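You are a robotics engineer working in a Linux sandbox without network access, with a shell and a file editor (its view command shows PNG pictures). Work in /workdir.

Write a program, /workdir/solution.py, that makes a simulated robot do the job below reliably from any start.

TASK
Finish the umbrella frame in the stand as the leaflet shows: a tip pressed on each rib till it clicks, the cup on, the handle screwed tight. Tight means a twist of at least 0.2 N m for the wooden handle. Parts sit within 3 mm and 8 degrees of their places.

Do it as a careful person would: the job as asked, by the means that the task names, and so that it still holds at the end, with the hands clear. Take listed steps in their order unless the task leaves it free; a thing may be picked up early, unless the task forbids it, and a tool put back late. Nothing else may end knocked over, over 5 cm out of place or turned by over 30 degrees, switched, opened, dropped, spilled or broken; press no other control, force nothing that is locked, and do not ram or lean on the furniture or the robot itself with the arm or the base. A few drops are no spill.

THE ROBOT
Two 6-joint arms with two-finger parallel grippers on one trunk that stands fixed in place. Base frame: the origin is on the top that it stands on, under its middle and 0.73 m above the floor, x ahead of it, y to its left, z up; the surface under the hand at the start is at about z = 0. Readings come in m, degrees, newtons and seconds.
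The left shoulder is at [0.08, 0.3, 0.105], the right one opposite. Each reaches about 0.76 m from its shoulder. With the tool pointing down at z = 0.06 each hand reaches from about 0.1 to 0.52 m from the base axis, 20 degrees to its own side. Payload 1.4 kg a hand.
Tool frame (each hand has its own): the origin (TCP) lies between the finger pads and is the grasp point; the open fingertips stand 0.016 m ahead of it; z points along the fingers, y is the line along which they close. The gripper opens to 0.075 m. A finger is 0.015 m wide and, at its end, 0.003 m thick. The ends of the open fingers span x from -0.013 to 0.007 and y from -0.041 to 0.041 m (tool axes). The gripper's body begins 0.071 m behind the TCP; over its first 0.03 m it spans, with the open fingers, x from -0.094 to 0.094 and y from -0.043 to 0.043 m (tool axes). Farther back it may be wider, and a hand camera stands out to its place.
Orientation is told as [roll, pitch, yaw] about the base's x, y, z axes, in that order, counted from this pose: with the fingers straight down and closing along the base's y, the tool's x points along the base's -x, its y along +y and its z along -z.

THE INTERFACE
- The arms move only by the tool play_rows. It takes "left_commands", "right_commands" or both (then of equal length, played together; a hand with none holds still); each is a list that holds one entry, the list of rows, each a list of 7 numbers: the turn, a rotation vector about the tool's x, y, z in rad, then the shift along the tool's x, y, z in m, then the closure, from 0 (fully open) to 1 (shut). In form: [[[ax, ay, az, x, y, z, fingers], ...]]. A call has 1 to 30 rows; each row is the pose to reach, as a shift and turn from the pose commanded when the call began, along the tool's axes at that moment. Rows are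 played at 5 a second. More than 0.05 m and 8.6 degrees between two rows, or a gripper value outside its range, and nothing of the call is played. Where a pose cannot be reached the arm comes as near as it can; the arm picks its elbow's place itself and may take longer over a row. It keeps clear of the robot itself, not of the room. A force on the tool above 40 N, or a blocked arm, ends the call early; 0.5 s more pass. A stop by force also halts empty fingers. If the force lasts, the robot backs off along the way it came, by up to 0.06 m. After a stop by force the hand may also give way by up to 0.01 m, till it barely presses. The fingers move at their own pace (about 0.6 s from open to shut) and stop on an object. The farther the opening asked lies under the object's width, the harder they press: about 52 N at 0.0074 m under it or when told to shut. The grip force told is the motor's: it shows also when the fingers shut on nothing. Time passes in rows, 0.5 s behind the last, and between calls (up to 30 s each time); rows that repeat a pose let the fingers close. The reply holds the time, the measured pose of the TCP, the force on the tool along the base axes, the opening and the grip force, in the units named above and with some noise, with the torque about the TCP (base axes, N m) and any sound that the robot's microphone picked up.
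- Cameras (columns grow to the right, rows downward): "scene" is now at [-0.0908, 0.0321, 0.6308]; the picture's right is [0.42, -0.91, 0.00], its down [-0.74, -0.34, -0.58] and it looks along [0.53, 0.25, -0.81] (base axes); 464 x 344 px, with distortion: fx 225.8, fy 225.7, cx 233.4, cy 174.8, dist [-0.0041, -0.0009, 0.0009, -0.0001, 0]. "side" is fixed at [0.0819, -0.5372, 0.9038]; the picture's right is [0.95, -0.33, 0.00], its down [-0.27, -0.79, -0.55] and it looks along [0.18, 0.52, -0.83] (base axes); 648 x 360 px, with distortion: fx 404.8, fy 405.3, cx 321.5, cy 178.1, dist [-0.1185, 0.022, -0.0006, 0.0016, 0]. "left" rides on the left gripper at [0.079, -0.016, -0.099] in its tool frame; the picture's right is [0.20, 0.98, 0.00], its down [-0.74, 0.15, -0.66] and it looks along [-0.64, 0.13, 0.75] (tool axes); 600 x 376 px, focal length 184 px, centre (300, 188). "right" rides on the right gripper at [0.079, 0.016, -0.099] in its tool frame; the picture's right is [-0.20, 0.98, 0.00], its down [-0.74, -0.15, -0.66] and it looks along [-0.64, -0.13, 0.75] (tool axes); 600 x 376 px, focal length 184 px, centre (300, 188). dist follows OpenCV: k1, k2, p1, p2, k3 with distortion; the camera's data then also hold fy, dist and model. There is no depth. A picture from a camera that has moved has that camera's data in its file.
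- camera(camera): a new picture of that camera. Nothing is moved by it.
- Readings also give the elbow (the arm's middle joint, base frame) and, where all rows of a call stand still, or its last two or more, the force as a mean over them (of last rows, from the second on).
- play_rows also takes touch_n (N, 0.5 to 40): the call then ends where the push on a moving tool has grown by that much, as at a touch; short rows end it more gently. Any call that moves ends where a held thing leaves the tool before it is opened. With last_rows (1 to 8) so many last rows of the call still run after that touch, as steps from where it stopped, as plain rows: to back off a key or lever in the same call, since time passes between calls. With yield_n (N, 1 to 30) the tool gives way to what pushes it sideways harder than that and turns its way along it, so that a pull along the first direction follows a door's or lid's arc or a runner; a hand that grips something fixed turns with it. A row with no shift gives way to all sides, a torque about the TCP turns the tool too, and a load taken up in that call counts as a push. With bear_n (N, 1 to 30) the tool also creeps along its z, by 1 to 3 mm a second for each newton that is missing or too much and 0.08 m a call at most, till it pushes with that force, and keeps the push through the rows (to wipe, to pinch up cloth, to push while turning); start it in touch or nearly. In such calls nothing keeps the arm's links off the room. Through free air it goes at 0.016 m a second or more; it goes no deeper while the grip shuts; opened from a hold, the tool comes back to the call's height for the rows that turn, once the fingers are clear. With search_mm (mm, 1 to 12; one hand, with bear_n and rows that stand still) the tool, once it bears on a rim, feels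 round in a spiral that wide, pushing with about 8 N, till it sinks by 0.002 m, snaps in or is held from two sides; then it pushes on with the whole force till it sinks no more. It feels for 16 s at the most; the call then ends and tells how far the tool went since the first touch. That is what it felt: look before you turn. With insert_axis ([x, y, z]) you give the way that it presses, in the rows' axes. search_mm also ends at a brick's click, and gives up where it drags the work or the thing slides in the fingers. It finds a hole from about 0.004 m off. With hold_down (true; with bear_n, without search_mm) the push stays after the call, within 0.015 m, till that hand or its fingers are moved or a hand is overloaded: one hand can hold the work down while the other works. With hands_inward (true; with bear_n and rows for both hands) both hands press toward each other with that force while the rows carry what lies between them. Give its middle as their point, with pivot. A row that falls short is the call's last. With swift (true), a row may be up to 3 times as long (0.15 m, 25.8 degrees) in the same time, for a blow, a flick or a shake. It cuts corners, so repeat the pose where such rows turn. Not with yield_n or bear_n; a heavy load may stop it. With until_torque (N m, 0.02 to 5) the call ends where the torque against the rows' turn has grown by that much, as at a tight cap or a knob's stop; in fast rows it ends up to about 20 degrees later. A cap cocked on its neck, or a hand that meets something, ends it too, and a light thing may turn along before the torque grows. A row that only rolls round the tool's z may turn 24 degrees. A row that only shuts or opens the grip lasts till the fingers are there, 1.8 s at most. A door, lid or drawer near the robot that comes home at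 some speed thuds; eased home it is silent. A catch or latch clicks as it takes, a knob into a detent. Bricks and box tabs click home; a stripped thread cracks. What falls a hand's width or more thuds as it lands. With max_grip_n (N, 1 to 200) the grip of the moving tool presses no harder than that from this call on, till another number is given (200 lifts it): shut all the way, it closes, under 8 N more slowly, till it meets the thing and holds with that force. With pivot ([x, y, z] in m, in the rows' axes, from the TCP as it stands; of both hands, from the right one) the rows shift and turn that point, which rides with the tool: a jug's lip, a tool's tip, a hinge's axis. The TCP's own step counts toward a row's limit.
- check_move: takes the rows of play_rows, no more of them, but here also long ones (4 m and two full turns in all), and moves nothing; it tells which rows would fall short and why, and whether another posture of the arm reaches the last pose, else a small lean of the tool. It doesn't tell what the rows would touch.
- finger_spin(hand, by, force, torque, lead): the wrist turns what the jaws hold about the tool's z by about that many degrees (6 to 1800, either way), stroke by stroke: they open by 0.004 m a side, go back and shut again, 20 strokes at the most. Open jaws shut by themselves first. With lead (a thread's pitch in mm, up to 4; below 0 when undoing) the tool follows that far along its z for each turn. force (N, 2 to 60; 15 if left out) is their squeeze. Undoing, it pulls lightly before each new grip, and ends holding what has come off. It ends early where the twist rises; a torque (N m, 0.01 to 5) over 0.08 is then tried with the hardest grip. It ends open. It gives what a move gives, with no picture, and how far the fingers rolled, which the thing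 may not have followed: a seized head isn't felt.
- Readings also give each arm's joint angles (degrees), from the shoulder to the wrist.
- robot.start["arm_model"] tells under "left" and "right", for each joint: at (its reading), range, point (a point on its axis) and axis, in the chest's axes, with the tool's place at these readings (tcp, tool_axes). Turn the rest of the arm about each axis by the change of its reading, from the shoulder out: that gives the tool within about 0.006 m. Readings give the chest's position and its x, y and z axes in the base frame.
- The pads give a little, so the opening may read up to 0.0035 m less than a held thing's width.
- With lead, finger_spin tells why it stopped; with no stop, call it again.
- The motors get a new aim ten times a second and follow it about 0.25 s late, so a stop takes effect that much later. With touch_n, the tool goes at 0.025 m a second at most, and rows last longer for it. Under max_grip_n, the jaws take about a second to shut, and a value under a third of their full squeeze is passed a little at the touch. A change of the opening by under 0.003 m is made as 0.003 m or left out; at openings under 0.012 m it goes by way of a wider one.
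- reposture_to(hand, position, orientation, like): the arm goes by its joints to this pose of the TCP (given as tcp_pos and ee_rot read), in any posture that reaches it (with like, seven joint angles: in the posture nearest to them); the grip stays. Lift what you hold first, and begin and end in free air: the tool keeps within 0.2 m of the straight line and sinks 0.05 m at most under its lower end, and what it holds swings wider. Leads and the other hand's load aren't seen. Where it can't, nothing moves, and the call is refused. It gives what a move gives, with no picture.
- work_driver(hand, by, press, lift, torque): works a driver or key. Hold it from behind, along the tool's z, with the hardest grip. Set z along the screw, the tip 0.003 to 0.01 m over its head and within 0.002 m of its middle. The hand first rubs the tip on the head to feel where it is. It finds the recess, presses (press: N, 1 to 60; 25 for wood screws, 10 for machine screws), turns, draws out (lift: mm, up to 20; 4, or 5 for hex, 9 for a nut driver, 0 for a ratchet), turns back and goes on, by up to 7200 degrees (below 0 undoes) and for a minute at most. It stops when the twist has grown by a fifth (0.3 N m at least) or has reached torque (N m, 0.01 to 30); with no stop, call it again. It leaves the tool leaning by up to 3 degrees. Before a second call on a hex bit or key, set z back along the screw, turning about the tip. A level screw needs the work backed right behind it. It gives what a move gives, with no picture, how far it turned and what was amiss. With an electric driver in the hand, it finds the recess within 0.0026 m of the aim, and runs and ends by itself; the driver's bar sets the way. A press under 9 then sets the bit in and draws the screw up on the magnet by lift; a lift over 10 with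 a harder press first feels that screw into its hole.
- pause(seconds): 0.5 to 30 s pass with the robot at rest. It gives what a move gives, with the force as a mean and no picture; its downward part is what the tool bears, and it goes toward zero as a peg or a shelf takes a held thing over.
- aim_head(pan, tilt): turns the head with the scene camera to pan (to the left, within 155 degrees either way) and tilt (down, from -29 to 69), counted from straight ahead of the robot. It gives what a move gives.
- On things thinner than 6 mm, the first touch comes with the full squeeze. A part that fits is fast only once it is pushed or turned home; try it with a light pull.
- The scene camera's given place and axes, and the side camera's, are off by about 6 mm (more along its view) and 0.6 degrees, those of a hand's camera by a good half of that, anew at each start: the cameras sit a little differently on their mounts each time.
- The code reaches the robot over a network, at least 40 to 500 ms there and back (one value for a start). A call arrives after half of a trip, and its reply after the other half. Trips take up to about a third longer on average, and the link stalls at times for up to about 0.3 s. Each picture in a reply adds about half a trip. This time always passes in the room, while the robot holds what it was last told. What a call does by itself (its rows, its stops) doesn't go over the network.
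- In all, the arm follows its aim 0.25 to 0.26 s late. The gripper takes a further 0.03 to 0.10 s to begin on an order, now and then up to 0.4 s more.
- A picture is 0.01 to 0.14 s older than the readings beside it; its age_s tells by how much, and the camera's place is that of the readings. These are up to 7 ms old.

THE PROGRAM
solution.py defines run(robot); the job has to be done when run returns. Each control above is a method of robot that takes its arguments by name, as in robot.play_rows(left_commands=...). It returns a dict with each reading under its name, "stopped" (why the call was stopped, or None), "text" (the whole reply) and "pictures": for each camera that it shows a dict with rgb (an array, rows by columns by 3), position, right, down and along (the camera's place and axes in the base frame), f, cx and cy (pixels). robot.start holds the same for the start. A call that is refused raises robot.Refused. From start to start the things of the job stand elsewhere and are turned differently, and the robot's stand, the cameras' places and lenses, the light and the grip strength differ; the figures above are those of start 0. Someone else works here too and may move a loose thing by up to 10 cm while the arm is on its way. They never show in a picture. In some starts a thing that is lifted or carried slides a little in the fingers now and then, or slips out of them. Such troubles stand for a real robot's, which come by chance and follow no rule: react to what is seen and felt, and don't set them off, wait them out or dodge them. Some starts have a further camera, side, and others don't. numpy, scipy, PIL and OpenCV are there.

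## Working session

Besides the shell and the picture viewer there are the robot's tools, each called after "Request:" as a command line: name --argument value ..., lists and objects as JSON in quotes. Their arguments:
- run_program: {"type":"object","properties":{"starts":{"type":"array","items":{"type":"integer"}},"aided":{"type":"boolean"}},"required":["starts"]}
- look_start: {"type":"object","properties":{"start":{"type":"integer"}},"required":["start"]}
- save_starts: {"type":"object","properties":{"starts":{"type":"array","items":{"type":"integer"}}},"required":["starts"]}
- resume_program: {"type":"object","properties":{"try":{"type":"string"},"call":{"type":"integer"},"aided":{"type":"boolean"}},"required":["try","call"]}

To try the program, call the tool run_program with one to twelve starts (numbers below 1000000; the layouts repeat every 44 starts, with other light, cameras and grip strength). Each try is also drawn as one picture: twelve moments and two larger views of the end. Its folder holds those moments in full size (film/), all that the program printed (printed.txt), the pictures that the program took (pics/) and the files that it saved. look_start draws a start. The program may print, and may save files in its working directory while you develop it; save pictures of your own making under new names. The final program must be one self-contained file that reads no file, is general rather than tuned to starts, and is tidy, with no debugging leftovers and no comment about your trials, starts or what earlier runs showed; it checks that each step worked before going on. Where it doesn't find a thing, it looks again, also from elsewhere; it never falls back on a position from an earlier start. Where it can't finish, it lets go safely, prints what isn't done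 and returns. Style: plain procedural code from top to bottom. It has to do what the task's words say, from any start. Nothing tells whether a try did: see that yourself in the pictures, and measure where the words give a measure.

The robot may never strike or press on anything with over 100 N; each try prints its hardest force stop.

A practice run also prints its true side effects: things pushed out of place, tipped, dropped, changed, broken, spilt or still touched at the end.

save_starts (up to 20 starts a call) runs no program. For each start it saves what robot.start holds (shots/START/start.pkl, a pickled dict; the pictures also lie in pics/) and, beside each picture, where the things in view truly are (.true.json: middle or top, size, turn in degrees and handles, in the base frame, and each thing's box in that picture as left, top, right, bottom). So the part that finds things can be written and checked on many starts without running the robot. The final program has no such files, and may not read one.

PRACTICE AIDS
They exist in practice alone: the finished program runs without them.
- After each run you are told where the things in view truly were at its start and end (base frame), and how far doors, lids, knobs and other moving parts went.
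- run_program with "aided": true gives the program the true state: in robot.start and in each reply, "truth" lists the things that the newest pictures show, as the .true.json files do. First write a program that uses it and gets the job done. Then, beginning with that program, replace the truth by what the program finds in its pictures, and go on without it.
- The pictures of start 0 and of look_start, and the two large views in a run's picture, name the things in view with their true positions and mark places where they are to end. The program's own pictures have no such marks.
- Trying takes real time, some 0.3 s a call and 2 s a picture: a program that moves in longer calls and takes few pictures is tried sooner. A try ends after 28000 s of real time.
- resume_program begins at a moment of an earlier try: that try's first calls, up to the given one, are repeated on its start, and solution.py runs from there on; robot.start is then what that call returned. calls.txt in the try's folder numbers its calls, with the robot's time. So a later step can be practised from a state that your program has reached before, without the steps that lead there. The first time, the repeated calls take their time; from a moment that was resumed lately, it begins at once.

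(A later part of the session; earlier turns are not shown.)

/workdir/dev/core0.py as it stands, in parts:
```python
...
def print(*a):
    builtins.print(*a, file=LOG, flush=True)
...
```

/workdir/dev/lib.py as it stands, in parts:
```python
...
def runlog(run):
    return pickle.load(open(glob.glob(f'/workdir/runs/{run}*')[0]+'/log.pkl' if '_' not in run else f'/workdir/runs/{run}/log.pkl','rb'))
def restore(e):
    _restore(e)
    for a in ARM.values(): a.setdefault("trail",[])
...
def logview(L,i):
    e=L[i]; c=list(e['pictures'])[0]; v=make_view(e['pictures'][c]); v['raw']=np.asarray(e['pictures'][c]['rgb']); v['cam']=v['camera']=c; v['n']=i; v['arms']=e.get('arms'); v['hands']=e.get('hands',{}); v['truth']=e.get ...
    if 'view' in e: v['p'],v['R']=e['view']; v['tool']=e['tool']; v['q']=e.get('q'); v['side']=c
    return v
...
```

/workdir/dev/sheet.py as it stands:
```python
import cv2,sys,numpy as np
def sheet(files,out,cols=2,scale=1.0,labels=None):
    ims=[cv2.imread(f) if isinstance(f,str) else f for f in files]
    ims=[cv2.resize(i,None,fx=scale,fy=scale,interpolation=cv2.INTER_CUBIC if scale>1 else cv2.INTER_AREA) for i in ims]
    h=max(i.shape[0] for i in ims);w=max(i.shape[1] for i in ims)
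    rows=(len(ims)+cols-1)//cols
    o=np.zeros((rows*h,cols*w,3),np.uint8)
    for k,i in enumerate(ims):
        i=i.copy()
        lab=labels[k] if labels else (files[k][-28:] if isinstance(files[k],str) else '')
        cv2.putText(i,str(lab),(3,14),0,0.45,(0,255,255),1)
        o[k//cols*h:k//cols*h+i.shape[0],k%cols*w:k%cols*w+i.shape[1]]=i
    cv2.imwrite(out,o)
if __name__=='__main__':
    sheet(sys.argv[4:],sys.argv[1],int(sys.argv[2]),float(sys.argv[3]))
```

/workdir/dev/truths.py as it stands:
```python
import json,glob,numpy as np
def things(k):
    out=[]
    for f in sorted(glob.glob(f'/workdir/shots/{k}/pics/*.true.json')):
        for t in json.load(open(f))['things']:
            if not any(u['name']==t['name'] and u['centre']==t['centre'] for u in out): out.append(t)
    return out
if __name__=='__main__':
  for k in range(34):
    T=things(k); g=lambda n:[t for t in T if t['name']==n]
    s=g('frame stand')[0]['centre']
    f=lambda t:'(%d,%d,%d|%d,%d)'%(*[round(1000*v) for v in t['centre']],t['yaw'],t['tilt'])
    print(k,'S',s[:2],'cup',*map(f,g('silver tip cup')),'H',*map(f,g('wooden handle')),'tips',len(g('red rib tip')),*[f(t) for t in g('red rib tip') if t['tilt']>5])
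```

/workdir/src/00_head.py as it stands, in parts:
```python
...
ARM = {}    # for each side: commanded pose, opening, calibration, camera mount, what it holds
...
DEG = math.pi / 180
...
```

```bash
cd /workdir/dev; cat sm; for s in 74; do echo "##### $s"; P="PLAN|PICK|===|LOST|SEARCH|SET DOWN|NOT CAUGHT|NO WAY|NUDGE|Error|REFUSED|STOP|REGRIP|STAND|SITS|PRESS" W=170 ./sm2 050 $s | grep -v "torque grew" | tail -60; done
```

```text
#!/bin/bash
# usage: sm RUN START [from] [to] : key events
cat /workdir/runs/$1_start$2/log.txt | grep -E "${P:-PICK|===|LOST|SEARCH|SET DOWN|NOT CAUGHT|hover|NO WAY|SCREW|Trace|Error|CHECK|REFUSED}" | awk -v a=${3:-0} -v b=${4:-99999} '{n=substr($1,2)+0} n>=a && n<=b' | sed -e 's/  */ /g' -e 's/score /s/; s/ fit / f/; s/merit /m/; s/direct /d/; s/would fall short: //; s/; it does with.*//; s/ (1 is at the shoulder)//' | cut -c1-${W:-150}
##### 74
[48] PLAN tip [316. 241. 26.] yaw 0 tilt 0 s0.66 f0.00 err [ 0.1 0.5 -0.5] 0 left value 1.05
[54] PICK tip [312. 241. 25.] yaw 145 tilt 0 s0.79 f0.49 err [-3.6 0.9 -0.6] 0 left m1.10 d1.05 skew 0 lean 28 open 31.6 back True
[91] === MOUNTED tip 3
[91] PLAN tip [363. 302. 25.] yaw -123 tilt 0 s0.91 f0.45 err [-3.2 1.3 -0.6] 0 left value 1.05
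[97] PICK tip [362. 302. 25.] yaw -63 tilt 0 s0.81 f0.53 err [-4.1 1.9 -0.6] 0 left m1.10 d1.05 skew 0 lean 28 open 31.6 back True
[137] === MOUNTED tip 4
[137] PLAN tip [312. 303. 25.] yaw -126 tilt 0 s0.82 f0.51 err [-4.3 2.5 -0.6] 0 left value 1.05
[143] PICK tip [312. 302. 25.] yaw -163 tilt 0 s0.78 f0.47 err [-3.8 1.6 -0.6] 0 left m1.10 d1.05 skew 0 lean 28 open 31.6 back True
[184] === MOUNTED tip 5
[184] PLAN tip [362. 242. 25.] yaw 154 tilt 0 s0.83 f0.57 err [-3.2 0.4 -0.7] 0 left value 1.05
[190] PICK tip [362. 241. 25.] yaw 133 tilt 0 s0.80 f0.56 err [-3.3 -0.1 -0.6] 0 left m1.10 d1.05 skew 0 lean 28 open 31.6 back True
[224] === MOUNTED tip 6
[224] PLAN tip [438. 132. 5.] yaw 72 s0.70 f0.00 err [ 0.9 -0.1 0.1] 85 left value 0.85
[230] PICK tip [433. 133. 5.] yaw 75 s0.73 f0.42 err [-3.8 0.3 -0. ] 85 left m0.85 d0.85 skew 0 lean 62 open 31.6 back True
[270] === MOUNTED tip 7
[270] PLAN tip [575. 186. 5.] yaw 126 s0.68 f0.00 err [1.3 0.3 0.2] 85 left value 0.64
[272] STOP None ['left hand out of reach, approached as far as the arm can: row 9 (row 9:  the other arm; short by 0.025 m)']
[279] PICK tip [572. 186. 5.] yaw 123 s0.81 f0.41 err [-1.5 1. -0.1] 85 left m0.81 d0.64 skew 0 lean -52 open 31.6 back True
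[316] NOT CAUGHT
[364] REGRIP left 1 0.55 yaw 324 lean 28 181.4
[378] REGRIP left 1 0.5 yaw 336 lean 28 181.4
[388] REGRIP left 1 0.49 yaw 324 lean 40 181.4
[397] REGRIP left 1 0.43 yaw 336 lean 40 181.4
[410] REGRIP left 1 0.4 yaw 336 lean 55 181.4
[423] REGRIP right 1 0.39 yaw 84 lean 55 181.4
[439] === MOUNTED tip 1
[439] PLAN tip [179. 122. 5.] yaw 162 s0.67 f0.00 err [-0.7 1.7 0.1] 85 left value 0.65
[450] PICK tip [177. 122. 5.] yaw 155 s0.73 f0.42 err [-2.9 1.3 0.1] 85 left m0.81 d0.65 skew 0 lean -52 open 31.6 back True
[498] === MOUNTED tip 2
[498] PLAN tip [233. 267. 12.] yaw -107 tilt 142 s0.58 f0.26 err [-220.8 -7. 6.7] 86 left value 0.22
[504] NUDGE tip [231. 271. 5.] yaw -94 s0.73 f0.37 err [-3.6 2.1 0.1] 85 left 0.2 [ 0. 60. 0.]
[514] PLAN tip [231. 319. 5.] yaw -94 s0.73 f0.37 err [-3.6 -0.9 0.1] 85 None value 0.00
[520] PICK tip [231. 322. 5.] yaw -94 s0.70 f0.36 err [-4.2 1.4 0.3] 85 left m0.21 d0.00 skew 90 lean -15 open 33.1 back True
[533] SET DOWN left 1.03 [244.5 394.3 19.3]
[541] PLAN tip [245. 394. 6.] yaw -95 s0.70 f0.00 err [-6.5 1.1 0.6] 85 left value 0.93
[547] PICK tip [248. 395. 5.] yaw -97 s0.74 f0.49 err [-4.3 1.6 0.2] 85 left m0.95 d0.93 skew 0 lean 62 open 31.6 back True
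[587] === MOUNTED tip 0
[587] PLAN cup [212. 149. 8.] yaw -29 tilt 0 s0.74 f0.42 err [-2.4 1.8 -0.1] 0 left value 1.01
[595] PICK cup [212. 146. 7.] yaw -43 tilt 0 s0.75 f0.58 err [-2.8 -0.9 -0.6] 0 left m1.01 d1.01 skew 0 lean 40 open 60.0 back True
[637] === MOUNTED cup stud
[637] PLAN handle [424. -94. 15.] yaw -54 s0.78 f0.00 err [ 3.5 -3.1 -0.1] 87 right value 0.57
[645] PICK handle [419. -91. 14.] yaw -59 s0.84 f0.29 err [-2. 0. -1.1] 87 right m0.68 d0.68 skew 0 lean 81 open 44.0 back True
[683] === MOUNTED handle stud
```

```bash
cd /workdir && cat src/00_head.py | tail -45; grep -n "#dbg" src/70_fit.py src/90_run.py src/65_pick.py | cut -c1-230
```

```text
LINK = {}   # the robot and its last readings
ARM = {}    # for each side: commanded pose, opening, calibration, camera mount, what it holds
WORLD = {}  # the stand, wall, leaflet, boards and loose parts, as last seen

UP = np.array([0.0, 0.0, 1.0])
SIGN = {"left": 1.0, "right": -1.0}
OTHER = {"left": "right", "right": "left"}
DEG = math.pi / 180
RANDOM = np.random.default_rng(0)
np.set_printoptions(precision=4, suppress=True, linewidth=200)  #dbg
DBG = {"log": [], "file": None, "t0": time.time()}  #dbg
def log(*a):  #dbg
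    if DBG["file"] is None: DBG["file"] = open("log.txt", "w")  #dbg
    builtins.print("[%d %.0fs]" % (len(DBG["log"]) - 1, LINK.get("reply", {}).get("t", 0)), *a, file=DBG["file"], flush=True)  #dbg
def mm(v):  #dbg
    return np.round(np.array(v) * 1000, 1)  #dbg
def note(tag, r):  #dbg
    import copy  #dbg
    d = {k: v for k, v in r.items() if k != "pictures"}  #dbg
    d["tag"] = tag  #dbg
    d["state"] = pickle.dumps((ARM, {k: v for k, v in WORLD.items() if k != "views"}))  #dbg
    d["pictures"] = {c: dict(p) for c, p in r.get("pictures", {}).items()}  #dbg
    if "truth" in r: DBG["truth"] = r["truth"]  #dbg
    for t in r.get("truth", []):  #dbg
        if t["name"] == "frame stand": DBG["stand0"] = np.array(t["centre"]) * [1, 1, 0]  #dbg
    DBG["log"].append(d)  #dbg
def dump():  #dbg
    log("real time", round(time.time() - DBG["t0"]), "cpu", round(time.process_time()))  #dbg
    pickle.dump(DBG["log"], open("log.pkl", "wb"))  #dbg
    pickle.dump((ARM, {k: v for k, v in WORLD.items() if k != "views"}), open("state.pkl", "wb"))  #dbg
def resume(robot, run, i):  #dbg
    e = pickle.load(open(f"/workdir/runs/{run}/log.pkl", "rb"))[i]  #dbg
    a, w = pickle.loads(e["state"]); ARM.update(a); WORLD.update(w)  #dbg
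    LINK.update(robot=robot, reply=robot.start, heard=""); note("start", robot.start)  #dbg
def truth(name, near):  #dbg
    ts = [t for t in DBG.get("truth", []) if name in t["name"] and "board" not in t["name"] and "leaflet" not in t["name"] and (name == "cup" or "cup" not in t["name"])]  #dbg
    if not ts: return None  #dbg
    t = min(ts, key=lambda t: np.linalg.norm(np.array(t["centre"]) - near))  #dbg
    return t["centre"], t["yaw"], t["tilt"]  #dbg
def truth_error(part):  #dbg
    t = truth(part["kind"], middle_of(part))  #dbg
    return "%s %s" % (mm(middle_of(part) - WORLD["stand"] - (t[0] - DBG["stand0"])), t[2]) if t and "stand0" in DBG else None  #dbg
def show(p):  #dbg
    return "%s %s yaw %d tilt %d score %.2f fit %.2f err %s" % (p["kind"], mm(middle_of(p)).round(), yaw_of(p["axis"]) / DEG, angle_between(p["axis"], UP) / DEG, p.get("score", 0), p.get("fit", 0), truth_error(p))  #dbg
src/70_fit.py:16:    log("   watch", side, [round(float(o[0]), 2) for o in options[:3]], len(options))  #dbg
src/70_fit.py:38:    log("   held", mm(part["base"] - top_of(target)), part["axis"], np.round(scores, 2), "in tool", mm(grip_point(in_tool(part, *tool(side)))), round(lean_of(in_tool(part, *tool(side))) / DEG), "| true", truth_err
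src/70_fit.py:55:        log("   hover", side, target, round(merit, 2), "yaw", round(yaw / DEG), "lean", round(lean_of(held) / DEG), np.round(np.degrees(high)))  #dbg
src/70_fit.py:103:    part = in_world(held, *tool(side))  #dbg
src/70_fit.py:104:    log("      bear", force, sway, mm(part["base"] - [*(p + R @ held["base"])[:2], 0]), LINK["reply"].get(side + "_mean force"), LINK["reply"][side + "_grip_width"], "| true", truth_error(part))  #dbg
src/70_fit.py:135:        log("   NOT CAUGHT")  #dbg
src/70_fit.py:167:    log("   sits", view["camera"], kind, target, mm(part["base"] - seated(kind, target)["base"]), np.round(scores, 2), "| true", truth_error(part))  #dbg
src/70_fit.py:192:        log("   REGRIP", side, target, round(merit, 2), "yaw", round(yaw / DEG), "lean", round(lean_of(held) / DEG), mm(height))  #dbg
src/90_run.py:14:        log("PLAN", show(plan["part"]), plan["side"], "value %.2f" % plan["value"])  #dbg
src/90_run.py:37:                log("=== MOUNTED", kind, place[0])  #dbg
src/90_run.py:73:    except Exception:  #dbg
src/90_run.py:74:        import traceback; log(traceback.format_exc()); print("CRASH")  #dbg
src/90_run.py:78:        dump()  #dbg
src/65_pick.py:8:        log("   LOST", side, mm(tool(side)[0]))  #dbg
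src/65_pick.py:23:    log("      again", show(found), np.round(scores, 2), "moved", mm(grip_point(found) - grip_point(part)))  #dbg
src/65_pick.py:36:        log("      touch", mm(down), mm(sunk), LINK["reply"][side + "_wrist_force"])  #dbg
src/65_pick.py:52:        log("      come down", True, mm(tool(side)[0] - [*p[:2], floor]), LINK["reply"][side + "_wrist_force"])  #dbg
src/65_pick.py:70:        log("      between: miss", mm(miss))  #dbg
src/65_pick.py:97:    log("PICK", show(pick["part"]), pick["side"], "merit %.2f direct %.2f" % (pick["merit"], direct_merit(pick)), "skew", pick["skew"], "lean", round(lean_of(in_tool(pick["part"], pick["p"], pick["R"])) / DEG), "
src/65_pick.py:127:        log("   SET DOWN", side, round(merit, 2), mm(p))  #dbg
src/65_pick.py:145:        log("NUDGE", show(part), side, round(push["merit"], 2), mm(last - first))  #dbg
```

```bash
cd /workdir/dev && P="." W=230 ./sm 050 74 279 440 | grep -v "stand \|look \|cal \|touch\|settle" | head -90
```

```text
[279 411s] refine tip [(0.81, 0.41), (0.77, 0.2)]
[279 411s] PICK tip [572. 186. 5.] yaw 123 tilt 86 s0.81 f0.41 err [-1.5 1. -0.1] 85 left m0.81 d0.64 skew 0 lean -52 open 31.6 back True
[283 419s] again tip [573. 186. 6.] yaw 124 tilt 85 s0.81 f0.41 err [-1. 0.4 0.8] 85 [0.48] moved [ 0.4 -0.6 1. ]
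[288 428s] come down True [-0.9 0.7 -0.1] [-5.3, 2.5, 5.4]
[289 428s] again tip [572. 186. 5.] yaw 124 tilt 85 s0.81 f0.41 err [-1.9 0.3 -0.4] 85 [0.38] moved [-0.9 -0.2 -1.1]
[289 428s] between: miss [ 0.6 0.6 -0.5]
[292 432s] hover left 1 0.82 yaw 96 lean -50 [ 4. 3. 94. 69. 40. 106.]
[295 440s] watch right [0.71, 0.64, 0.63] 46
[298 442s] locate left 0.38 [1.2 0. 1.7] [-0.2 -0.2 0.1]
[299 442s] locate right 0.35 [ 1.1 0.8 -0.7] [0.2 0.2 0.3]
[299 442s] held [ 3.7 3.7 17.7] [-0.0767 0.0148 0.9969] [0.26 0.7 ] in tool [ 0.5 -0.1 9.1] -49 | true [0.1 0.3 1.2] 5
[302 447s] locate left 0.39 [1. 0.5 0.4] [-0.1 -0. 0. ]
[303 447s] locate right 0.36 [ 0.6 0.3 -0.9] [-0. -0. 0.2]
[303 447s] held [1.4 0.5 3.2] [-0.0118 0.0041 0.9999] [0.22 0.7 ] in tool [ 0.2 -1.1 8.8] -48 | true [ 0.7 -0. 1.7] 1
[306 453s] locate left 0.39 [0.9 0.9 0.6] [ 0. -0. 0.1]
[307 453s] locate right 0.36 [ 0.6 0.3 -0.7] [-0.1 -0. 0.3]
[307 453s] held [2.7 0.9 4.7] [0.0018 0.0029 1. ] [0.06 0.72] in tool [-0.9 -4.2 8.3] -48 | true [3.1 1.3 0.2] 1
[309 457s] locate left 0.4 [0.9 0.9 0.7] [-0. -0.1 0.1]
[310 457s] locate right 0.36 [ 0.6 0.6 -0.9] [-0. -0.1 0.3]
[310 457s] held [0.2 0.3 3.5] [ 0.0076 -0.0003 1. ] [0.19 0.75] in tool [-1. -5. 8.2] -48 | true [4.8 1.7 0. ] 1
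[313 462s] bear 4 0.0 [ 1.5 -2. 184.7] [0.18, -0.51, 2.86] 0.0097 | true [4.1 1.9 0.2] 1
[314 463s] bear 8 0.0 [ 1.2 -0.8 183.6] [0.19, -1.27, 5.6] 0.0097 | true [ 3.9 3.1 -0.9] 1
[315 463s] locate left 0.38 [ 0.8 -1. 2.4] [-0.6 -0.4 -0.1]
[316 463s] locate right 0.38 [ 0.5 0.4 -0.7] [-0. 0. 0.3]
[316 463s] held [ 1.4 -2.4 0.4] [-0.009 0.0168 0.9998] [0.2 0.75] in tool [ 1.5 -4.3 8.4] -48 | true [3.7 1.2 0.9] 1
[316 463s] NOT CAUGHT
[319 466s] locate left 0.39 [0.8 1. 1. ] [-0.1 -0. 0.2]
[320 466s] locate right 0.37 [ 0.4 0.3 -0.7] [-0. 0. 0.3]
[320 466s] held [ 1.8 -1.7 28.1] [-0.06 0.0325 0.9977] [0.15 0.74] in tool [-1.1 -5.4 7.5] -47 | true [5.4 2.2 0.6] 0
[327 482s] locate left 0.4 [0.4 0.6 0.2] [ 0. -0. 0.1]
[328 482s] locate right 0.37 [ 0.5 0.6 -0.6] [-0. -0.1 0.3]
[328 482s] held [-1. 0.1 4.5] [0.004 0.0007 1. ] [0.12 0.73] in tool [-1.6 -4.6 8.3] -47 | true [ 4.5 2.5 -0. ] 4
[334 496s] locate left 0.4 [0.3 0.9 0.1] [ 0. -0. 0.2]
[335 496s] locate right 0.37 [ 0.5 0.1 -1.1] [-0. -0. 0.3]
[335 496s] held [-1.5 -0.8 5.5] [-0.0092 -0.0126 0.9999] [0.12 0.74] in tool [-1.3 -3.1 8.4] -48 | true [3.8 1.4 1. ] 4
[338 502s] locate left 0.39 [ 0.6 0.7 -0.1] [ 0. -0. 0.1]
[339 502s] locate right 0.36 [ 0.6 0.1 -1.2] [-0.1 -0. 0.2]
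[339 502s] held [-0.5 0. 4.8] [-0.0076 -0.0128 0.9999] [0.13 0.71] in tool [-1.3 -3. 8.8] -48 | true [2.9 1.3 0.3] 4
[343 508s] bear 4 0.0 [ -0.3 0.9 173.6] [-0.89, -1.36, 1.8] 0.0097 | true [ 4.6 3.3 -0.9] 4
[344 509s] bear 8 0.0 [ -0.9 0.1 171.5] [-0.08, -2.36, 5.6] 0.0097 | true [ 4. 3.4 -2. ] 4
[345 509s] locate left 0.39 [ 0.3 -0.4 2.2] [-0.5 -0.1 0.1]
[346 509s] locate right 0.36 [ 0.3 0.3 -1.1] [-0.1 -0. 0.3]
[346 509s] held [ -1.1 -1.1 -11.6] [ 0.0186 -0.0051 0.9998] [0.2 0.72] in tool [ 0.7 -3.4 8.2] -47 | true [ 4.5 2.2 -0.1] 4
[348 512s] bear 18 0 [ -1.5 -0.8 170.4] [0.7, 0.16, 16.48] 0.0097 | true [ 3. 1.2 -2.1] 4
[350 513s] locate left 0.4 [-0. -0.5 -0.1] [-0. 0.1 -0. ]
[351 513s] locate right 0.35 [ 0.2 0.4 -1.1] [-0.1 -0. 0.3]
[351 513s] held [ -1.1 -1.6 -12.2] [ 0.0252 -0.0029 0.9997] [0.2 0.72] in tool [-1.1 -3.5 9.8] -47 | true [4.6 1.8 0.3] 4
[353 517s] HEARD thud
[355 518s] locate left 0.37 [-0.1 -0.2 0.5] [0. 0.1 0.1]
[356 518s] locate right 0.38 [ 0.2 0.3 -1.1] [-0.1 -0.1 0.3]
[356 518s] sits right tip 1 [ 0. -0. 11.5] [0.05] | true [ 0.4 84.4 12. ] 0
[356 518s] sits left tip 1 [-0.4 -0.3 5.9] [0.09] | true [ 0.1 84.2 6.4] 0
[356 518s] watch right [0.44, 0.44, 0.43] 40
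[359 524s] locate left 0.4 [0.2 0.4 0.7] [-0. 0. 0.2]
[360 524s] locate right 0.32 [1.2 0.1 1.6] [ 0.1 -0.1 -0.1]
[360 524s] sits right tip 1 [ 1.9 -0.3 2.3] [0.08] | true [ 1.9 84.2 2.8] 0
[360 524s] sits left tip 1 [-0.7 -0.7 8.2] [0.2] | true [-0.2 83.9 8.7] 0
[360 524s] watch right [0.44, 0.42, 0.42] 35
[363 528s] locate left 0.44 [0.2 0.5 0.6] [-0. -0. 0.2]
[364 528s] locate right 0.31 [ 1.8 -0.4 1.6] [ 0. -0. -0.3]
[364 528s] sits right tip 1 [ 1.2 -0.2 1.2] [0.03] | true [ 1.3 84.3 1.7] 0
[364 528s] sits left tip 1 [-0.5 -0.8 8.4] [0.24] | true [-0. 83.8 8.9] 0
[364 528s] REGRIP left 1 0.55 yaw 324 lean 28 181.4
[369 540s] watch right [0.67, 0.65, 0.64] 12
[372 546s] locate left 0.43 [ 0. -0.3 0.4] [-0.2 -0.1 0.1]
[373 546s] locate right 0.35 [ 0.6 -0.5 1.1] [ 0.1 -0.2 0. ]
[378 556s] REGRIP left 1 0.5 yaw 336 lean 28 181.4
[381 559s] watch right [0.78, 0.66, 0.65] 11
[382 559s] locate left 0.44 [-1. -1.4 0.5] [-0.2 -0.1 -0.2]
[383 559s] locate right 0.34 [ 0.2 -0.5 0.8] [ 0. -0.1 0. ]
[388 570s] REGRIP left 1 0.49 yaw 324 lean 40 181.4
[391 573s] watch right [0.8, 0.67, 0.65] 16
[392 573s] locate left 0.49 [0.9 0.9 0.8] [-0.1 -0.2 0.2]
[393 573s] locate right 0.36 [-0.1 -0.2 0.6] [ 0. -0.1 -0. ]
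[397 582s] REGRIP left 1 0.43 yaw 336 lean 40 181.4
[402 590s] watch right [0.66, 0.66, 0.65] 16
[405 595s] locate left 0.53 [-0.3 -0.5 0.2] [-0.2 0. -0.1]
[406 595s] locate right 0.34 [ 2.1 -0.2 1.2] [-0.2 -0.1 -0.4]
[410 603s] REGRIP left 1 0.4 yaw 336 lean 55 181.4
[415 612s] watch right [0.66, 0.66, 0.65] 22
[418 617s] locate left 0.45 [-0.3 0.2 -0.2] [-0.2 -0.1 -0.2]
[419 617s] locate right 0.34 [0.7 0.3 1.3] [-0.2 -0.1 -0.2]
[423 625s] REGRIP right 1 0.39 yaw 84 lean 55 181.4
[429 635s] watch left [0.66, 0.66, 0.66] 65
[432 639s] locate right 0.4 [ 0.4 -0.1 -0.3] [-0.2 0.2 0.1]
[433 639s] locate left 0.37 [ 0.5 0.5 -0.8] [ 0.4 0.1 -0.1]
[439 652s] === MOUNTED tip 1
[439 652s] PLAN tip [179. 122. 5.] yaw 162 tilt 87 s0.67 f0.00 err [-0.7 1.7 0.1] 85 left value 0.65
```

```bash
cd /workdir/dev && P="PICK|===|LOST|SEARCH|SET DOWN|NOT CAUGHT|NO WAY|NUDGE|Error|REFUSED|REGRIP|STAND|HEARD thud" W=150 ./sm2 050 76 | tail -42 | head -34;  echo; echo; P="PICK|===|LOST|SEARCH|SET DOWN|NOT CAUGHT|NO WAY|NUDGE|Error|REFUSED|REGRIP|STAND|HEARD thud|PLAN" W=150 ./sm2 050 65 350| tail -62
```

```text
[54] PICK tip [364. 140. 25.] yaw 163 tilt 0 s0.83 f0.52 err [-1.6 -0.4 -0.7] 0 right m1.10 d1.07 skew 0 lean 28 open 31.6 back True
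[104] === MOUNTED tip 6
[110] PICK tip [414. 200. 25.] yaw 161 tilt 0 s0.84 f0.52 err [-2.1 0.4 -0.8] 0 left m1.01 d1.01 skew 0 lean 40 open 31.6 back True
[149] === MOUNTED tip 5
[155] PICK tip [413. 140. 25.] yaw 132 tilt 0 s0.83 f0.52 err [-1.5 0.4 -0.8] 0 left m1.01 d1.01 skew 0 lean 40 open 31.6 back True
[188] === MOUNTED tip 4
[194] PICK tip [363. 201. 25.] yaw -153 tilt 0 s0.79 f0.42 err [-1.6 1.5 -0.6] 0 left m1.01 d1.01 skew 0 lean 40 open 31.6 back True
[229] === MOUNTED tip 3
[237] PICK tip [225. -76. 5.] yaw -50 s0.78 f0.43 err [-2.3 -3. 0.4] 85 left m1.01 d1.01 skew 0 lean 92 open 31.6 back True
[279] === MOUNTED tip 2
[289] PICK tip [178. -62. 5.] yaw -64 s0.69 f0.45 err [-3.3 3.7 0.2] 85 right m0.74 d0.74 skew 0 lean 62 open 31.6 back True
[327] === MOUNTED tip 7
[337] PICK tip [243. -20. 5.] yaw -76 s0.75 f0.37 err [-1.2 -2. 0.2] 85 left m0.60 d0.28 skew 0 lean 82 open 23.6 back True
[376] === MOUNTED tip 0
[376] REFUSED anchor
[383] PICK tip [62. 42. 5.] yaw -21 s0.62 f0.48 err [-4.9 -0.6 0.2] 85 left m0.06 d0.05 skew 13 lean 67 open 18.3 back True
[412] LOST left [430.3 26.1 223.6]
[417] REGRIP right 1 0.49 yaw 36 lean 40 177.9
[432] REGRIP right 1 0.45 yaw 48 lean 40 177.9
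[442] REGRIP left 1 0.43 yaw 324 lean 40 177.9
[458] REGRIP left 1 0.42 yaw 312 lean 40 177.9
[467] REGRIP left 1 0.4 yaw 276 lean 55 177.9
[478] REGRIP right 1 0.37 yaw 36 lean 55 177.9
[492] === MOUNTED tip 1
[498] SEARCH cup [0.1078 0.606 0.008 ]
[516] PICK cup [ 315. -244. 18.] yaw -109 tilt 25 s0.70 f0.35 err [-5.4 -0.8 2.9] 24 right m1.01 d1.01 skew 0 lean 40 open 60.0 back True
[560] === MOUNTED cup stud
[572] PICK handle [266. 14. 15.] yaw 168 s0.66 f0.25 err [-2.9 5.8 -0.3] 87 right m0.95 d0.95 skew 0 lean 62 open 52.0 back True
[612] === MOUNTED handle stud


[390] === MOUNTED tip 2
[390] PLAN tip [138. 305. 5.] yaw -72 s0.69 f0.00 err [-230.5 197.9 0.1] 85 left value 0.22
[402] PLAN tip [365. 108. 5.] yaw 42 s0.59 f0.42 err [-3.2 1.1 0.1] 85 left value 0.19
[411] PICK tip [364. 106. 5.] yaw 42 s0.69 f0.47 err [-4.1 -0.9 0.1] 85 left m0.19 d0.19 skew -13 lean 67 open 20.8 back True
[458] === MOUNTED tip 5
[458] PLAN tip [124. 325. 5.] yaw -69 s0.38 f0.34 err [-217.8 245.3 -180.7] 0 left value 0.08
[467] PICK tip [124. 323. 5.] yaw -70 s0.44 f0.31 err [-14.1 20.2 0.2] 85 left m0.08 d0.08 skew 13 lean 68 open 21.4 back True
[475] PICK tip [124. 323. 5.] yaw -70 s0.44 f0.31 err [-14.1 20.2 0.2] 85 left m0.06 d0.06 skew 0 lean 52 open 31.6 back False
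[479] PICK tip [124. 323. 5.] yaw -70 s0.44 f0.31 err [-14.1 20.2 0.2] 85 right m0.08 d0.03 skew 0 lean -42 open 16.1 back False
[481] PICK tip [124. 323. 5.] yaw -70 s0.44 f0.31 err [-14.1 20.2 0.2] 85 left m0.12 d0.00 skew 0 lean -122 open 31.6 back False
[482] PICK tip [124. 323. 5.] yaw -70 s0.44 f0.31 err [-14.1 20.2 0.2] 85 left m0.09 d0.00 skew -27 lean -112 open 38.7 back False
[483] PICK tip [124. 323. 5.] yaw -70 s0.44 f0.31 err [-14.1 20.2 0.2] 85 left m0.08 d0.00 skew 0 lean -113 open 19.6 back True
[484] PICK tip [124. 323. 5.] yaw -70 s0.44 f0.31 err [-14.1 20.2 0.2] 85 left m0.08 d0.00 skew -13 lean -122 open 34.5 back False
[485] PLAN tip [124. 323. 5.] yaw -70 s0.44 f0.31 err [-14.1 20.2 0.2] 85 left value 0.02
[492] NUDGE tip [122. 325. 5.] yaw -70 s0.46 f0.32 err [-15.8 22.3 0.2] 85 left -0.12 [30. 52. 0.]
[500] NUDGE tip [122. 325. 5.] yaw -70 s0.46 f0.32 err [-15.8 22.3 0.2] 85 left -0.13 [30. 52. 0.]
[504] NUDGE tip [122. 325. 5.] yaw -70 s0.46 f0.32 err [-15.8 22.3 0.2] 85 left -0.14 [30. 52. 0.]
[509] PLAN tip [122. 325. 5.] yaw -70 s0.46 f0.32 err [-15.8 22.3 0.2] 85 left value 0.02
[523] PICK tip [123. 325. 5.] yaw -70 s0.47 f0.31 err [-15.5 21.7 0.3] 85 left m0.02 d0.02 skew 13 lean 68 open 21.3 back True
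[528] PICK tip [123. 325. 5.] yaw -70 s0.47 f0.31 err [-15.5 21.7 0.3] 85 left m0.05 d0.00 skew 0 lean -122 open 31.6 back False
[530] PICK tip [123. 325. 5.] yaw -70 s0.47 f0.31 err [-15.5 21.7 0.3] 85 right m0.02 d0.01 skew 0 lean -43 open 16.1 back False
[535] PICK tip [123. 325. 5.] yaw -70 s0.47 f0.31 err [-15.5 21.7 0.3] 85 left m0.02 d0.00 skew -27 lean -112 open 38.7 back False
[536] PICK tip [123. 325. 5.] yaw -70 s0.47 f0.31 err [-15.5 21.7 0.3] 85 left m0.01 d0.00 skew -13 lean -107 open 21.8 back True
[537] PICK tip [123. 325. 5.] yaw -70 s0.47 f0.31 err [-15.5 21.7 0.3] 85 left m0.01 d0.00 skew -13 lean -120 open 34.2 back False
[538] PLAN tip [123. 325. 5.] yaw -70 s0.47 f0.31 err [-15.5 21.7 0.3] 85 left value 0.01
[545] NUDGE tip [124. 322. 5.] yaw -69 s0.42 f0.33 err [-14.1 18.6 0.2] 85 left -0.11 [ 52. -30. 0.]
[559] PLAN tip [166. 298. 5.] yaw -69 s0.42 f0.33 err [25.5 -0.4 0.2] 85 left value 0.58
[565] PLAN tip [136. 301. 5.] yaw -74 s0.70 f0.42 err [-3.8 2.5 0.1] 85 left value 0.20
[576] PICK tip [135. 314. 5.] yaw -73 s0.45 f0.41 err [-5.5 15.8 0.2] 85 left m0.09 d0.09 skew 0 lean 82 open 17.6 back True
[585] PICK tip [135. 314. 5.] yaw -73 s0.45 f0.41 err [-5.5 15.8 0.2] 85 left m0.08 d0.08 skew 13 lean 67 open 18.3 back True
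[606] LOST left [286.2 71. 253.6]
[606] SEARCH tip [0.2862 0.071 0.2536]
[624] PLAN tip [390. 19. 19.] yaw 162 s0.52 f0.00 err [-2.1 -6.7 -0.9] 85 None value 0.00
[632] PLAN tip [390. 27. 28.] yaw 163 tilt 0 s0.55 f0.17 err [-1.8 0.7 7.5] 85 None value 0.00
[640] PLAN tip [388. 25. 19.] yaw -162 s0.74 f0.36 err [-3.7 -1.3 -0.9] 85 None value 0.00
[648] PLAN tip [395. 27. 28.] yaw 95 tilt 0 s0.56 f0.17 err [3. 0.9 7.5] 85 None value 0.00
[656] PLAN tip [388. 24. 19.] yaw -162 s0.95 f0.39 err [-4.2 -1.7 -0.9] 85 None value 0.00
[664] PLAN tip [397. 31. 28.] yaw 60 tilt 0 s0.58 f0.16 err [5.1 4.5 7.5] 85 None value 0.00
[672] PLAN tip [388. 24. 19.] yaw -159 s0.64 f0.33 err [-3.8 -1.7 -0.9] 85 None value 0.00
[680] PLAN tip [387. 25. 19.] yaw -163 s0.55 f0.23 err [-5. -1.3 -0.8] 85 None value 0.00
[690] PLAN tip [396. 31. 28.] yaw 124 tilt 0 s0.57 f0.17 err [4. 4.5 7.5] 85 None value 0.00
[698] PLAN tip [389. 25. 19.] yaw -161 s0.70 f0.30 err [-3.3 -1.4 -0.9] 85 None value 0.00
[706] PLAN tip [388. 25. 19.] yaw -164 s0.56 f0.25 err [-4.5 -1. -0.8] 85 None value 0.00
[716] PLAN tip [394. 26. 28.] yaw -9 tilt 0 s0.58 f0.18 err [2.2 0.1 7.5] 85 None value 0.00
[724] PLAN tip [389. 26. 19.] yaw -161 s0.77 f0.33 err [-3.4 -0.5 -0.9] 85 None value 0.00
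[732] PLAN tip [387. 25. 19.] yaw -164 s0.55 f0.27 err [-5.4 -1.2 -0.8] 85 None value 0.00
[742] PLAN tip [387. 26. 19.] yaw -164 s0.54 f0.25 err [-4.9 -0.6 -0.9] 85 None value 0.00
[752] PLAN tip [394. 26. 28.] yaw -5 tilt 0 s0.57 f0.15 err [2.2 0. 7.5] 85 None value 0.00
[760] PLAN tip [389. 25. 19.] yaw -162 s0.81 f0.36 err [-3.5 -0.9 -0.9] 85 None value 0.00
[768] PLAN tip [388. 25. 19.] yaw -164 s0.54 f0.25 err [-4.5 -1.2 -0.8] 85 None value 0.00
[778] PLAN tip [396. 28. 28.] yaw 142 tilt 0 s0.59 f0.18 err [3.5 1.6 7.5] 85 None value 0.00
[786] PLAN tip [388. 25. 19.] yaw -160 s0.62 f0.32 err [-3.8 -1.4 -0.9] 85 None value 0.00
[794] PLAN tip [395. 27. 28.] yaw 161 tilt 0 s0.58 f0.17 err [3. 0.5 7.5] 85 None value 0.00
[802] PLAN tip [388. 25. 19.] yaw -164 s0.73 f0.33 err [-4.3 -1.1 -0.9] 85 None value 0.00
[810] PLAN tip [388. 25. 19.] yaw -164 s0.55 f0.25 err [-4.3 -0.8 -0.8] 85 None value 0.00
[820] PLAN tip [387. 25. 19.] yaw -163 s0.57 f0.22 err [-4.8 -0.7 -0.9] 85 None value 0.00
[830] PLAN tip [390. 26. 19.] yaw -163 s0.58 f0.28 err [-2.1 0.2 -0.8] 85 None value 0.00
[838] PLAN tip [387. 25. 19.] yaw -158 s0.51 f0.28 err [-5. -1.2 -0.9] 85 None value 0.00
[846] PLAN tip [398. 29. 28.] yaw 119 tilt 0 s0.56 f0.18 err [5.2 3. 7.5] 85 None value 0.00
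[854] PLAN tip [389. 25. 19.] yaw -163 s0.74 f0.36 err [-3.6 -1.1 -0.9] 85 None value 0.00
[862] PLAN tip [397. 32. 28.] yaw -110 tilt 0 s0.55 f0.19 err [4.7 6.1 7.5] 85 None value 0.00
[872] PLAN tip [395. 27. 28.] yaw 42 tilt 0 s0.59 f0.15 err [2.4 1. 7.5] 85 None value 0.00
```

```bash
cd /workdir/dev && P="." W=200 ./sm 050 76 383 432 | grep -v "locate\|watch\|touch\|settle" | head -40; echo; P="." W=200 ./sm 050 65 576 607 | grep -v "locate\|watch\|touch\|settle" | head -30;  P="." W=200 ./sm 050 65 390 402 | head; P="." W=200 ./sm 050 65 458 476 | head -20
```

```text
[383 586s] refine tip [(0.62, 0.48), (0.61, 0.3)]
[383 586s] PICK tip [62. 42. 5.] yaw -21 tilt 86 s0.62 f0.48 err [-4.9 -0.6 0.2] 85 left m0.06 d0.05 skew 13 lean 67 open 18.3 back True
[387 595s] again tip [64. 41. 6.] yaw -21 tilt 86 s0.62 f0.48 err [-2.8 -1.9 0.8] 85 [0.52] moved [ 2.1 -1.3 0.7]
[392 604s] come down True [-1.1 0.8 6. ] [3.9, 3.1, 8.1]
[393 604s] again tip [61. 37. 5.] yaw -24 tilt 86 s0.62 f0.48 err [-3.4 -0.6 0.2] 86 [0.46] moved [-2.8 -5.1 -0.7]
[393 604s] between: miss [ 0.3 5.6 -2.6]
[399 614s] come down True [-1.1 1.4 -0.3] [2.2, 3.0, 7.2]
[400 614s] again tip [61. 37. 5.] yaw -27 tilt 86 s0.62 f0.48 err [-3.4 -1.3 0.1] 85 [0.44] moved [-0.2 -0.1 0. ]
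[400 614s] between: miss [ 0.3 0.8 -0.3]
[403 618s] hover left 1 0.79 yaw 288 lean 70 [ 22. 9. 90. 25. 40. -12.]
[409 630s] STOP stopped in row 12 (left hand): the held thing left the tool; the commanded pose is now the measured one []
[412 634s] LOST left [430.3 26.1 223.6]
[417 638s] sits right tip 1 [ 0. -0.1 -3.2] [0.05] | true [-9.6 21.3 22.3] 85
[417 638s] sits left tip 1 [0.5 0.1 4.9] [0.21] | true [-9.3 21.5 30.4] 85
[417 638s] REGRIP right 1 0.49 yaw 36 lean 40 177.9
[432 663s] REGRIP right 1 0.45 yaw 48 lean 40 177.9

[576 918s] refine tip [(0.45, 0.41), (0.42, 0.28)]
[576 918s] PICK tip [135. 314. 5.] yaw -73 tilt 86 s0.45 f0.41 err [-5.5 15.8 0.2] 85 left m0.09 d0.09 skew 0 lean 82 open 17.6 back True
[578 922s] CHECK 19 right hand row 1 (row 1: the arm would meet the other arm; short by 0.017 m and 3.0 degrees; another posture of the arm reaches the last pose)
[582 930s] CHECK 26 left hand row 24 (row 24: the arm would meet the robot's body; short by 0.004 m and 2.0 degrees; another posture of the arm reaches the last pose)
[583 930s] CHECK 26 left hand row 24 (row 24: the arm would meet the robot's body; short by 0.004 m and 2.0 degrees; another posture of the arm reaches the last pose)
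[584 930s] CHECK 29 left hand row 27 (row 27: the arm would meet the robot's body; short by 0.012 m and 5.0 degrees; another posture of the arm reaches the last pose)
[585 930s] CHECK 28 left hand row 26, 27 (row 26: the arm would meet the robot's body; short by 0.007 m and 4.0 degrees; another posture of the arm reaches the last pose)
[585 930s] PICK tip [135. 314. 5.] yaw -73 tilt 86 s0.45 f0.41 err [-5.5 15.8 0.2] 85 left m0.08 d0.08 skew 13 lean 67 open 18.3 back True
[588 937s] again tip [135. 305. 8.] yaw -69 tilt 86 s0.45 f0.41 err [-5.5 7.2 2.5] 85 [0.16] moved [ 0.4 -8.4 2.3]
[593 945s] come down True [-1. 0.8 6.2] [2.3, -1.9, 6.4]
[594 945s] again tip [136. 300. 5.] yaw -72 tilt 86 s0.45 f0.41 err [-3.3 1.6 0.1] 85 [0.37] moved [ 0.9 -5.7 -2.3]
[594 945s] between: miss [6.3 1.4 2.2]
[600 955s] come down True [-0.9 1. 0. ] [0.9, -2.3, 4.5]
[601 955s] again tip [135. 300. 5.] yaw -72 tilt 86 s0.45 f0.41 err [-3. 2.5 0.1] 85 [0.36] moved [-0.7 -0.1 0. ]
[601 955s] between: miss [ 0.3 0.8 -0.3]
[604 959s] hover left 3 0.81 yaw 324 lean 66 [ 46. -34. 123. 24. 94. 14.]
[606 965s] STOP stopped in row 23 (left hand): the held thing left the tool; the commanded pose is now the measured one []
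[606 965s] LOST left [286.2 71. 253.6]
[606 965s] SEARCH tip [0.2862 0.071 0.2536]
[390 605s] locate right 0.36 [-0.4 0.5 -0.1] [ 0. -0.1 0.1]
[390 605s] sits right tip 2 [ 0.2 0.3 -0.2] [0.5] | true [0. 0.3 0.3] 1
[390 605s] === MOUNTED tip 2
[390 605s] PLAN tip [138. 305. 5.] yaw -72 tilt 87 s0.69 f0.00 err [-230.5 197.9 0.1] 85 left value 0.22
[398 620s] CHECK 10 right hand row 9, 10 (row 9: the arm would meet the other arm; short by 0.009 m and 4.0 degrees; no clear posture reaches the last pose from here
[399 620s] CHECK 13 right hand row 11, 12, 13 (row 11: the arm would meet the other arm; short by 0.014 m and 7.0 degrees; no clear posture reaches the last pose from here
[402 624s] refine tip [(0.38, 0.34), (0.35, 0.2)]
[402 624s] refine tip [(0.21, 0.29), (0.2, 0.23)]
[402 624s] refine cup [(0.27, 0.05), (0.21, 0.06)]
[402 624s] PLAN tip [365. 108. 5.] yaw 42 tilt 87 s0.59 f0.42 err [-3.2 1.1 0.1] 85 left value 0.19
[458 721s] locate right 0.3 [-0.1 -0.2 0.2] [ 0.1 -0.1 0.2]
[458 721s] sits right tip 5 [0.2 0.4 0.1] [0.46] | true [ 0.5 -0. 0.6] 1
[458 721s] === MOUNTED tip 5
[458 721s] PLAN tip [124. 325. 5.] yaw -69 tilt 86 s0.38 f0.34 err [-217.8 245.3 -180.7] 0 left value 0.08
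[467 740s] refine tip [(0.44, 0.31), (0.4, 0.21)]
[467 740s] PICK tip [124. 323. 5.] yaw -70 tilt 87 s0.44 f0.31 err [-14.1 20.2 0.2] 85 left m0.08 d0.08 skew 13 lean 68 open 21.4 back True
[472 751s] CHECK 27 left hand row 25, 26 (row 25: the arm would meet the robot's body; short by 0.008 m and 4.0 degrees; another posture of the arm reaches the last pose)
[473 751s] CHECK 27 left hand row 25, 26 (row 25: the arm would meet the robot's body; short by 0.004 m and 2.0 degrees; another posture of the arm reaches the last pose)
[474 751s] CHECK 27 left hand row 25, 26 (row 25: the arm would meet the robot's body; short by 0.01 m and 5.0 degrees; another posture of the arm reaches the last pose)
[475 751s] CHECK 27 left hand row 25, 26 (row 25: the arm would meet the robot's body; short by 0.005 m and 3.0 degrees; another posture of the arm reaches the last pose)
[475 751s] PICK tip [124. 323. 5.] yaw -70 tilt 87 s0.44 f0.31 err [-14.1 20.2 0.2] 85 left m0.06 d0.06 skew 0 lean 52 open 31.6 back False
[476 751s] CHECK 29 left hand row 29 (row 29: the arm would meet the robot's body; short by 0.024 m and 0.0 degrees; another posture of the arm reaches the last pose)
```

```bash
cd /workdir/dev && cat lib.py | head -80; cat pv.py; grep -n "camera" ../runs/050_start65/calls.txt | awk '$1>=390 && $1<=470' | head -30
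```

```text
import sys,os,glob,json
sys.path.insert(0,'/workdir/dev')
from sheet import sheet
from truths import things
for _f in sorted(glob.glob('/workdir/src/*.py')): exec(compile(open(_f).read(),_f,'exec'))
def log(*a): print(*a)
WORLD.update({"turn":0.0,"tipped":set(),"on stud":[],"parts":[],"boards":[]})
def runlog(run):
    return pickle.load(open(glob.glob(f'/workdir/runs/{run}*')[0]+'/log.pkl' if '_' not in run else f'/workdir/runs/{run}/log.pkl','rb'))
def restore(e):
    _restore(e)
    for a in ARM.values(): a.setdefault("trail",[])
def _restore(e):
    a,w=pickle.loads(e['state']); ARM.clear(); ARM.update(a); WORLD.clear(); WORLD.update({"turn":0.0}); WORLD.update(w)
def logview(L,i):
    e=L[i]; c=list(e['pictures'])[0]; v=make_view(e['pictures'][c]); v['raw']=np.asarray(e['pictures'][c]['rgb']); v['cam']=v['camera']=c; v['n']=i; v['arms']=e.get('arms'); v['hands']=e.get('hands',{}); v['truth']=e.get('truth')
    if 'view' in e: v['p'],v['R']=e['view']; v['tool']=e['tool']; v['q']=e.get('q'); v['side']=c
    return v
def logviews(L): return {i:logview(L,i) for i,e in enumerate(L) if e['tag'].startswith('picture')}
def crop(v,c,half,k,pts=(),gamma=1.0,img=None,col=(0,255,255)):
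    u=project(v,np.array(c)) if len(c)==3 else np.array(c,float)
    M=np.array([[k,0,-k*(u[0]-half)],[0,k,-k*(u[1]-half)]],float)
    img=v.get('raw',v['rgb']) if img is None else img
    im=cv2.warpAffine((255*np.clip(img[...,::-1]/255,0,1)**gamma).astype(np.uint8),M,(int(2*half*k),)*2,flags=cv2.INTER_CUBIC)
    if len(pts):
        for q in project(v,np.array(pts)[:,:3]): cv2.circle(im,tuple(((q-u+half)*k).round().astype(int)),1,col,-1)
    return cv2.rotate(im,cv2.ROTATE_180) if v.get('cam') in SIGN else im
def whole(v,k=1,pts=(),img=None):
    img=v.get('raw',v['rgb']) if img is None else img
    im=cv2.resize(np.clip(img[...,::-1],0,255).astype(np.uint8),None,fx=k,fy=k,interpolation=cv2.INTER_CUBIC)
    if len(pts):
        for u in project(v,np.array(pts)[:,:3]): cv2.circle(im,tuple(np.clip((u+0.5)*k-0.5,-1e4,1e4).round().astype(int)),1,(0,255,255),-1)
    return cv2.rotate(im,cv2.ROTATE_180) if v.get('cam') in SIGN else im
def data(run):
    D=pickle.load(open(f'/workdir/dev/data/{run}.pkl','rb')); ARM.clear(); ARM.update(D['ARM']); WORLD.clear(); WORLD.update(D['WORLD'])
    for v in D['cal']+D['close']+[D['scene']]: v.update(rgb=cv2.GaussianBlur(v['raw'].astype(np.float32),(0,0),0.6),size=v['raw'].shape[:2],hands={},camera=v['cam'])
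    WORLD['table']={}
    D['off']=WORLD['stand']-D['st']
    return D
RUNS=sorted((os.path.basename(f)[:-4] for f in glob.glob('/workdir/dev/data/*.pkl')),key=lambda r:int(r.split('start')[1]))
NAMES={'tip':'red rib tip','cup':'silver tip cup','handle':'wooden handle'}
# usage: pv.py RUN_start idx... [-k scale] : views with the known parts' outlines (state after the picture)
exec(open('/workdir/dev/lib.py').read())
L=runlog(sys.argv[1]); ims=[]
half=int(os.environ.get('HALF',110)); k=float(os.environ.get('K',2))
for i in map(int,sys.argv[2:]):
    if not L[i]['tag'].startswith('picture'): print(i,'no picture',[j for j in range(i-3,i+4) if L[j]['tag'].startswith('picture')]); continue
    v=logview(L,i); restore(L[min(i+1,len(L)-1)])
    parts=list(WORLD['parts'])+[in_world(ARM[s]['held'],*v['hands'][s][:2]) for s in SIGN if ARM[s]['held']]
    pts=np.vstack([outline(v['p'],c) for c in parts]) if parts else ()
    if v['cam'] in SIGN:
        p,R,_=v['hands'][v['cam']]; c=np.array([float(x)/1000 for x in os.environ['AT'].split(',')]) if 'AT' in os.environ else p+R[:,2]*0.02-UP*0.02
        ims.append(crop(v,c,half,k,pts))
    else: ims.append(cv2.resize(whole(v,2,pts),(int(2*half*k),)*2))
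n=int(os.environ.get('N',3)); ims+=[ims[0]*0]*(-len(ims)%n)
cv2.imwrite('/workdir/dev/a.png',np.vstack([np.hstack(ims[i:i+n]) for i in range(0,len(ims),n)]))
3:3 3.3 s camera
41:41 46.5 s camera
44:44 49.3 s camera
390:390 605.2 s camera
397:397 620.3 s camera
402:402 623.7 s camera
405:405 633.1 s camera
411:411 647.0 s camera
415:415 655.6 s camera
422:422 667.9 s camera
431:431 683.0 s camera
432:432 683.4 s camera
439:439 699.5 s camera
440:440 699.8 s camera
443:443 706.5 s camera
444:444 706.8 s camera
449:449 712.8 s camera
450:450 713.1 s camera
457:457 721.4 s camera
458:458 721.7 s camera
464:464 736.5 s camera
467:467 739.7 s camera
```

```bash
cd /workdir/dev && AT=138,302,5 HALF=70 K=3 python3 pv.py 050_start65 397 402 464 467 && python3 - <<'E'
exec(open('/workdir/dev/lib.py').read())
L=runlog('050_start65')
for i in (397,402,464,467):
    v=logview(L,i); restore(L[i]); t=[t for t in L[i]['truth'] if 'rib tip' in t['name'] and t['centre'][0]<0.2]
    print(i,v['cam'],v['p'],np.degrees(v['q']).round(),[x['centre'] for x in t], ARM[v['cam']]['cal'][:6]/DEG)
E
```

```text
397 right [0.2562 0.1259 0.0804] [ 71.  47.  57.  43.  53. -43.] [[0.134, 0.303, 0.005]] [ 0.2399  0.4866  0.43    3.7749  0.003  -3.3344]
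402 right [0.0855 0.0251 0.1799] [85. 21. 79. 46. 91.  5.] [[0.134, 0.303, 0.005]] [ 0.2399  0.4866  0.43    3.7749  0.003  -3.3344]
464 right [0.2433 0.1493 0.0842] [ 73.  53.  46.  47.  54. -42.] [[0.134, 0.303, 0.005]] [ 0.2216  0.4976  0.406   3.7539 -0.0221 -3.3684]
467 right [0.0783 0.0448 0.1803] [87. 26. 72. 48. 92.  6.] [[0.134, 0.303, 0.005]] [ 0.2216  0.4976  0.406   3.7539 -0.0221 -3.3684]
```

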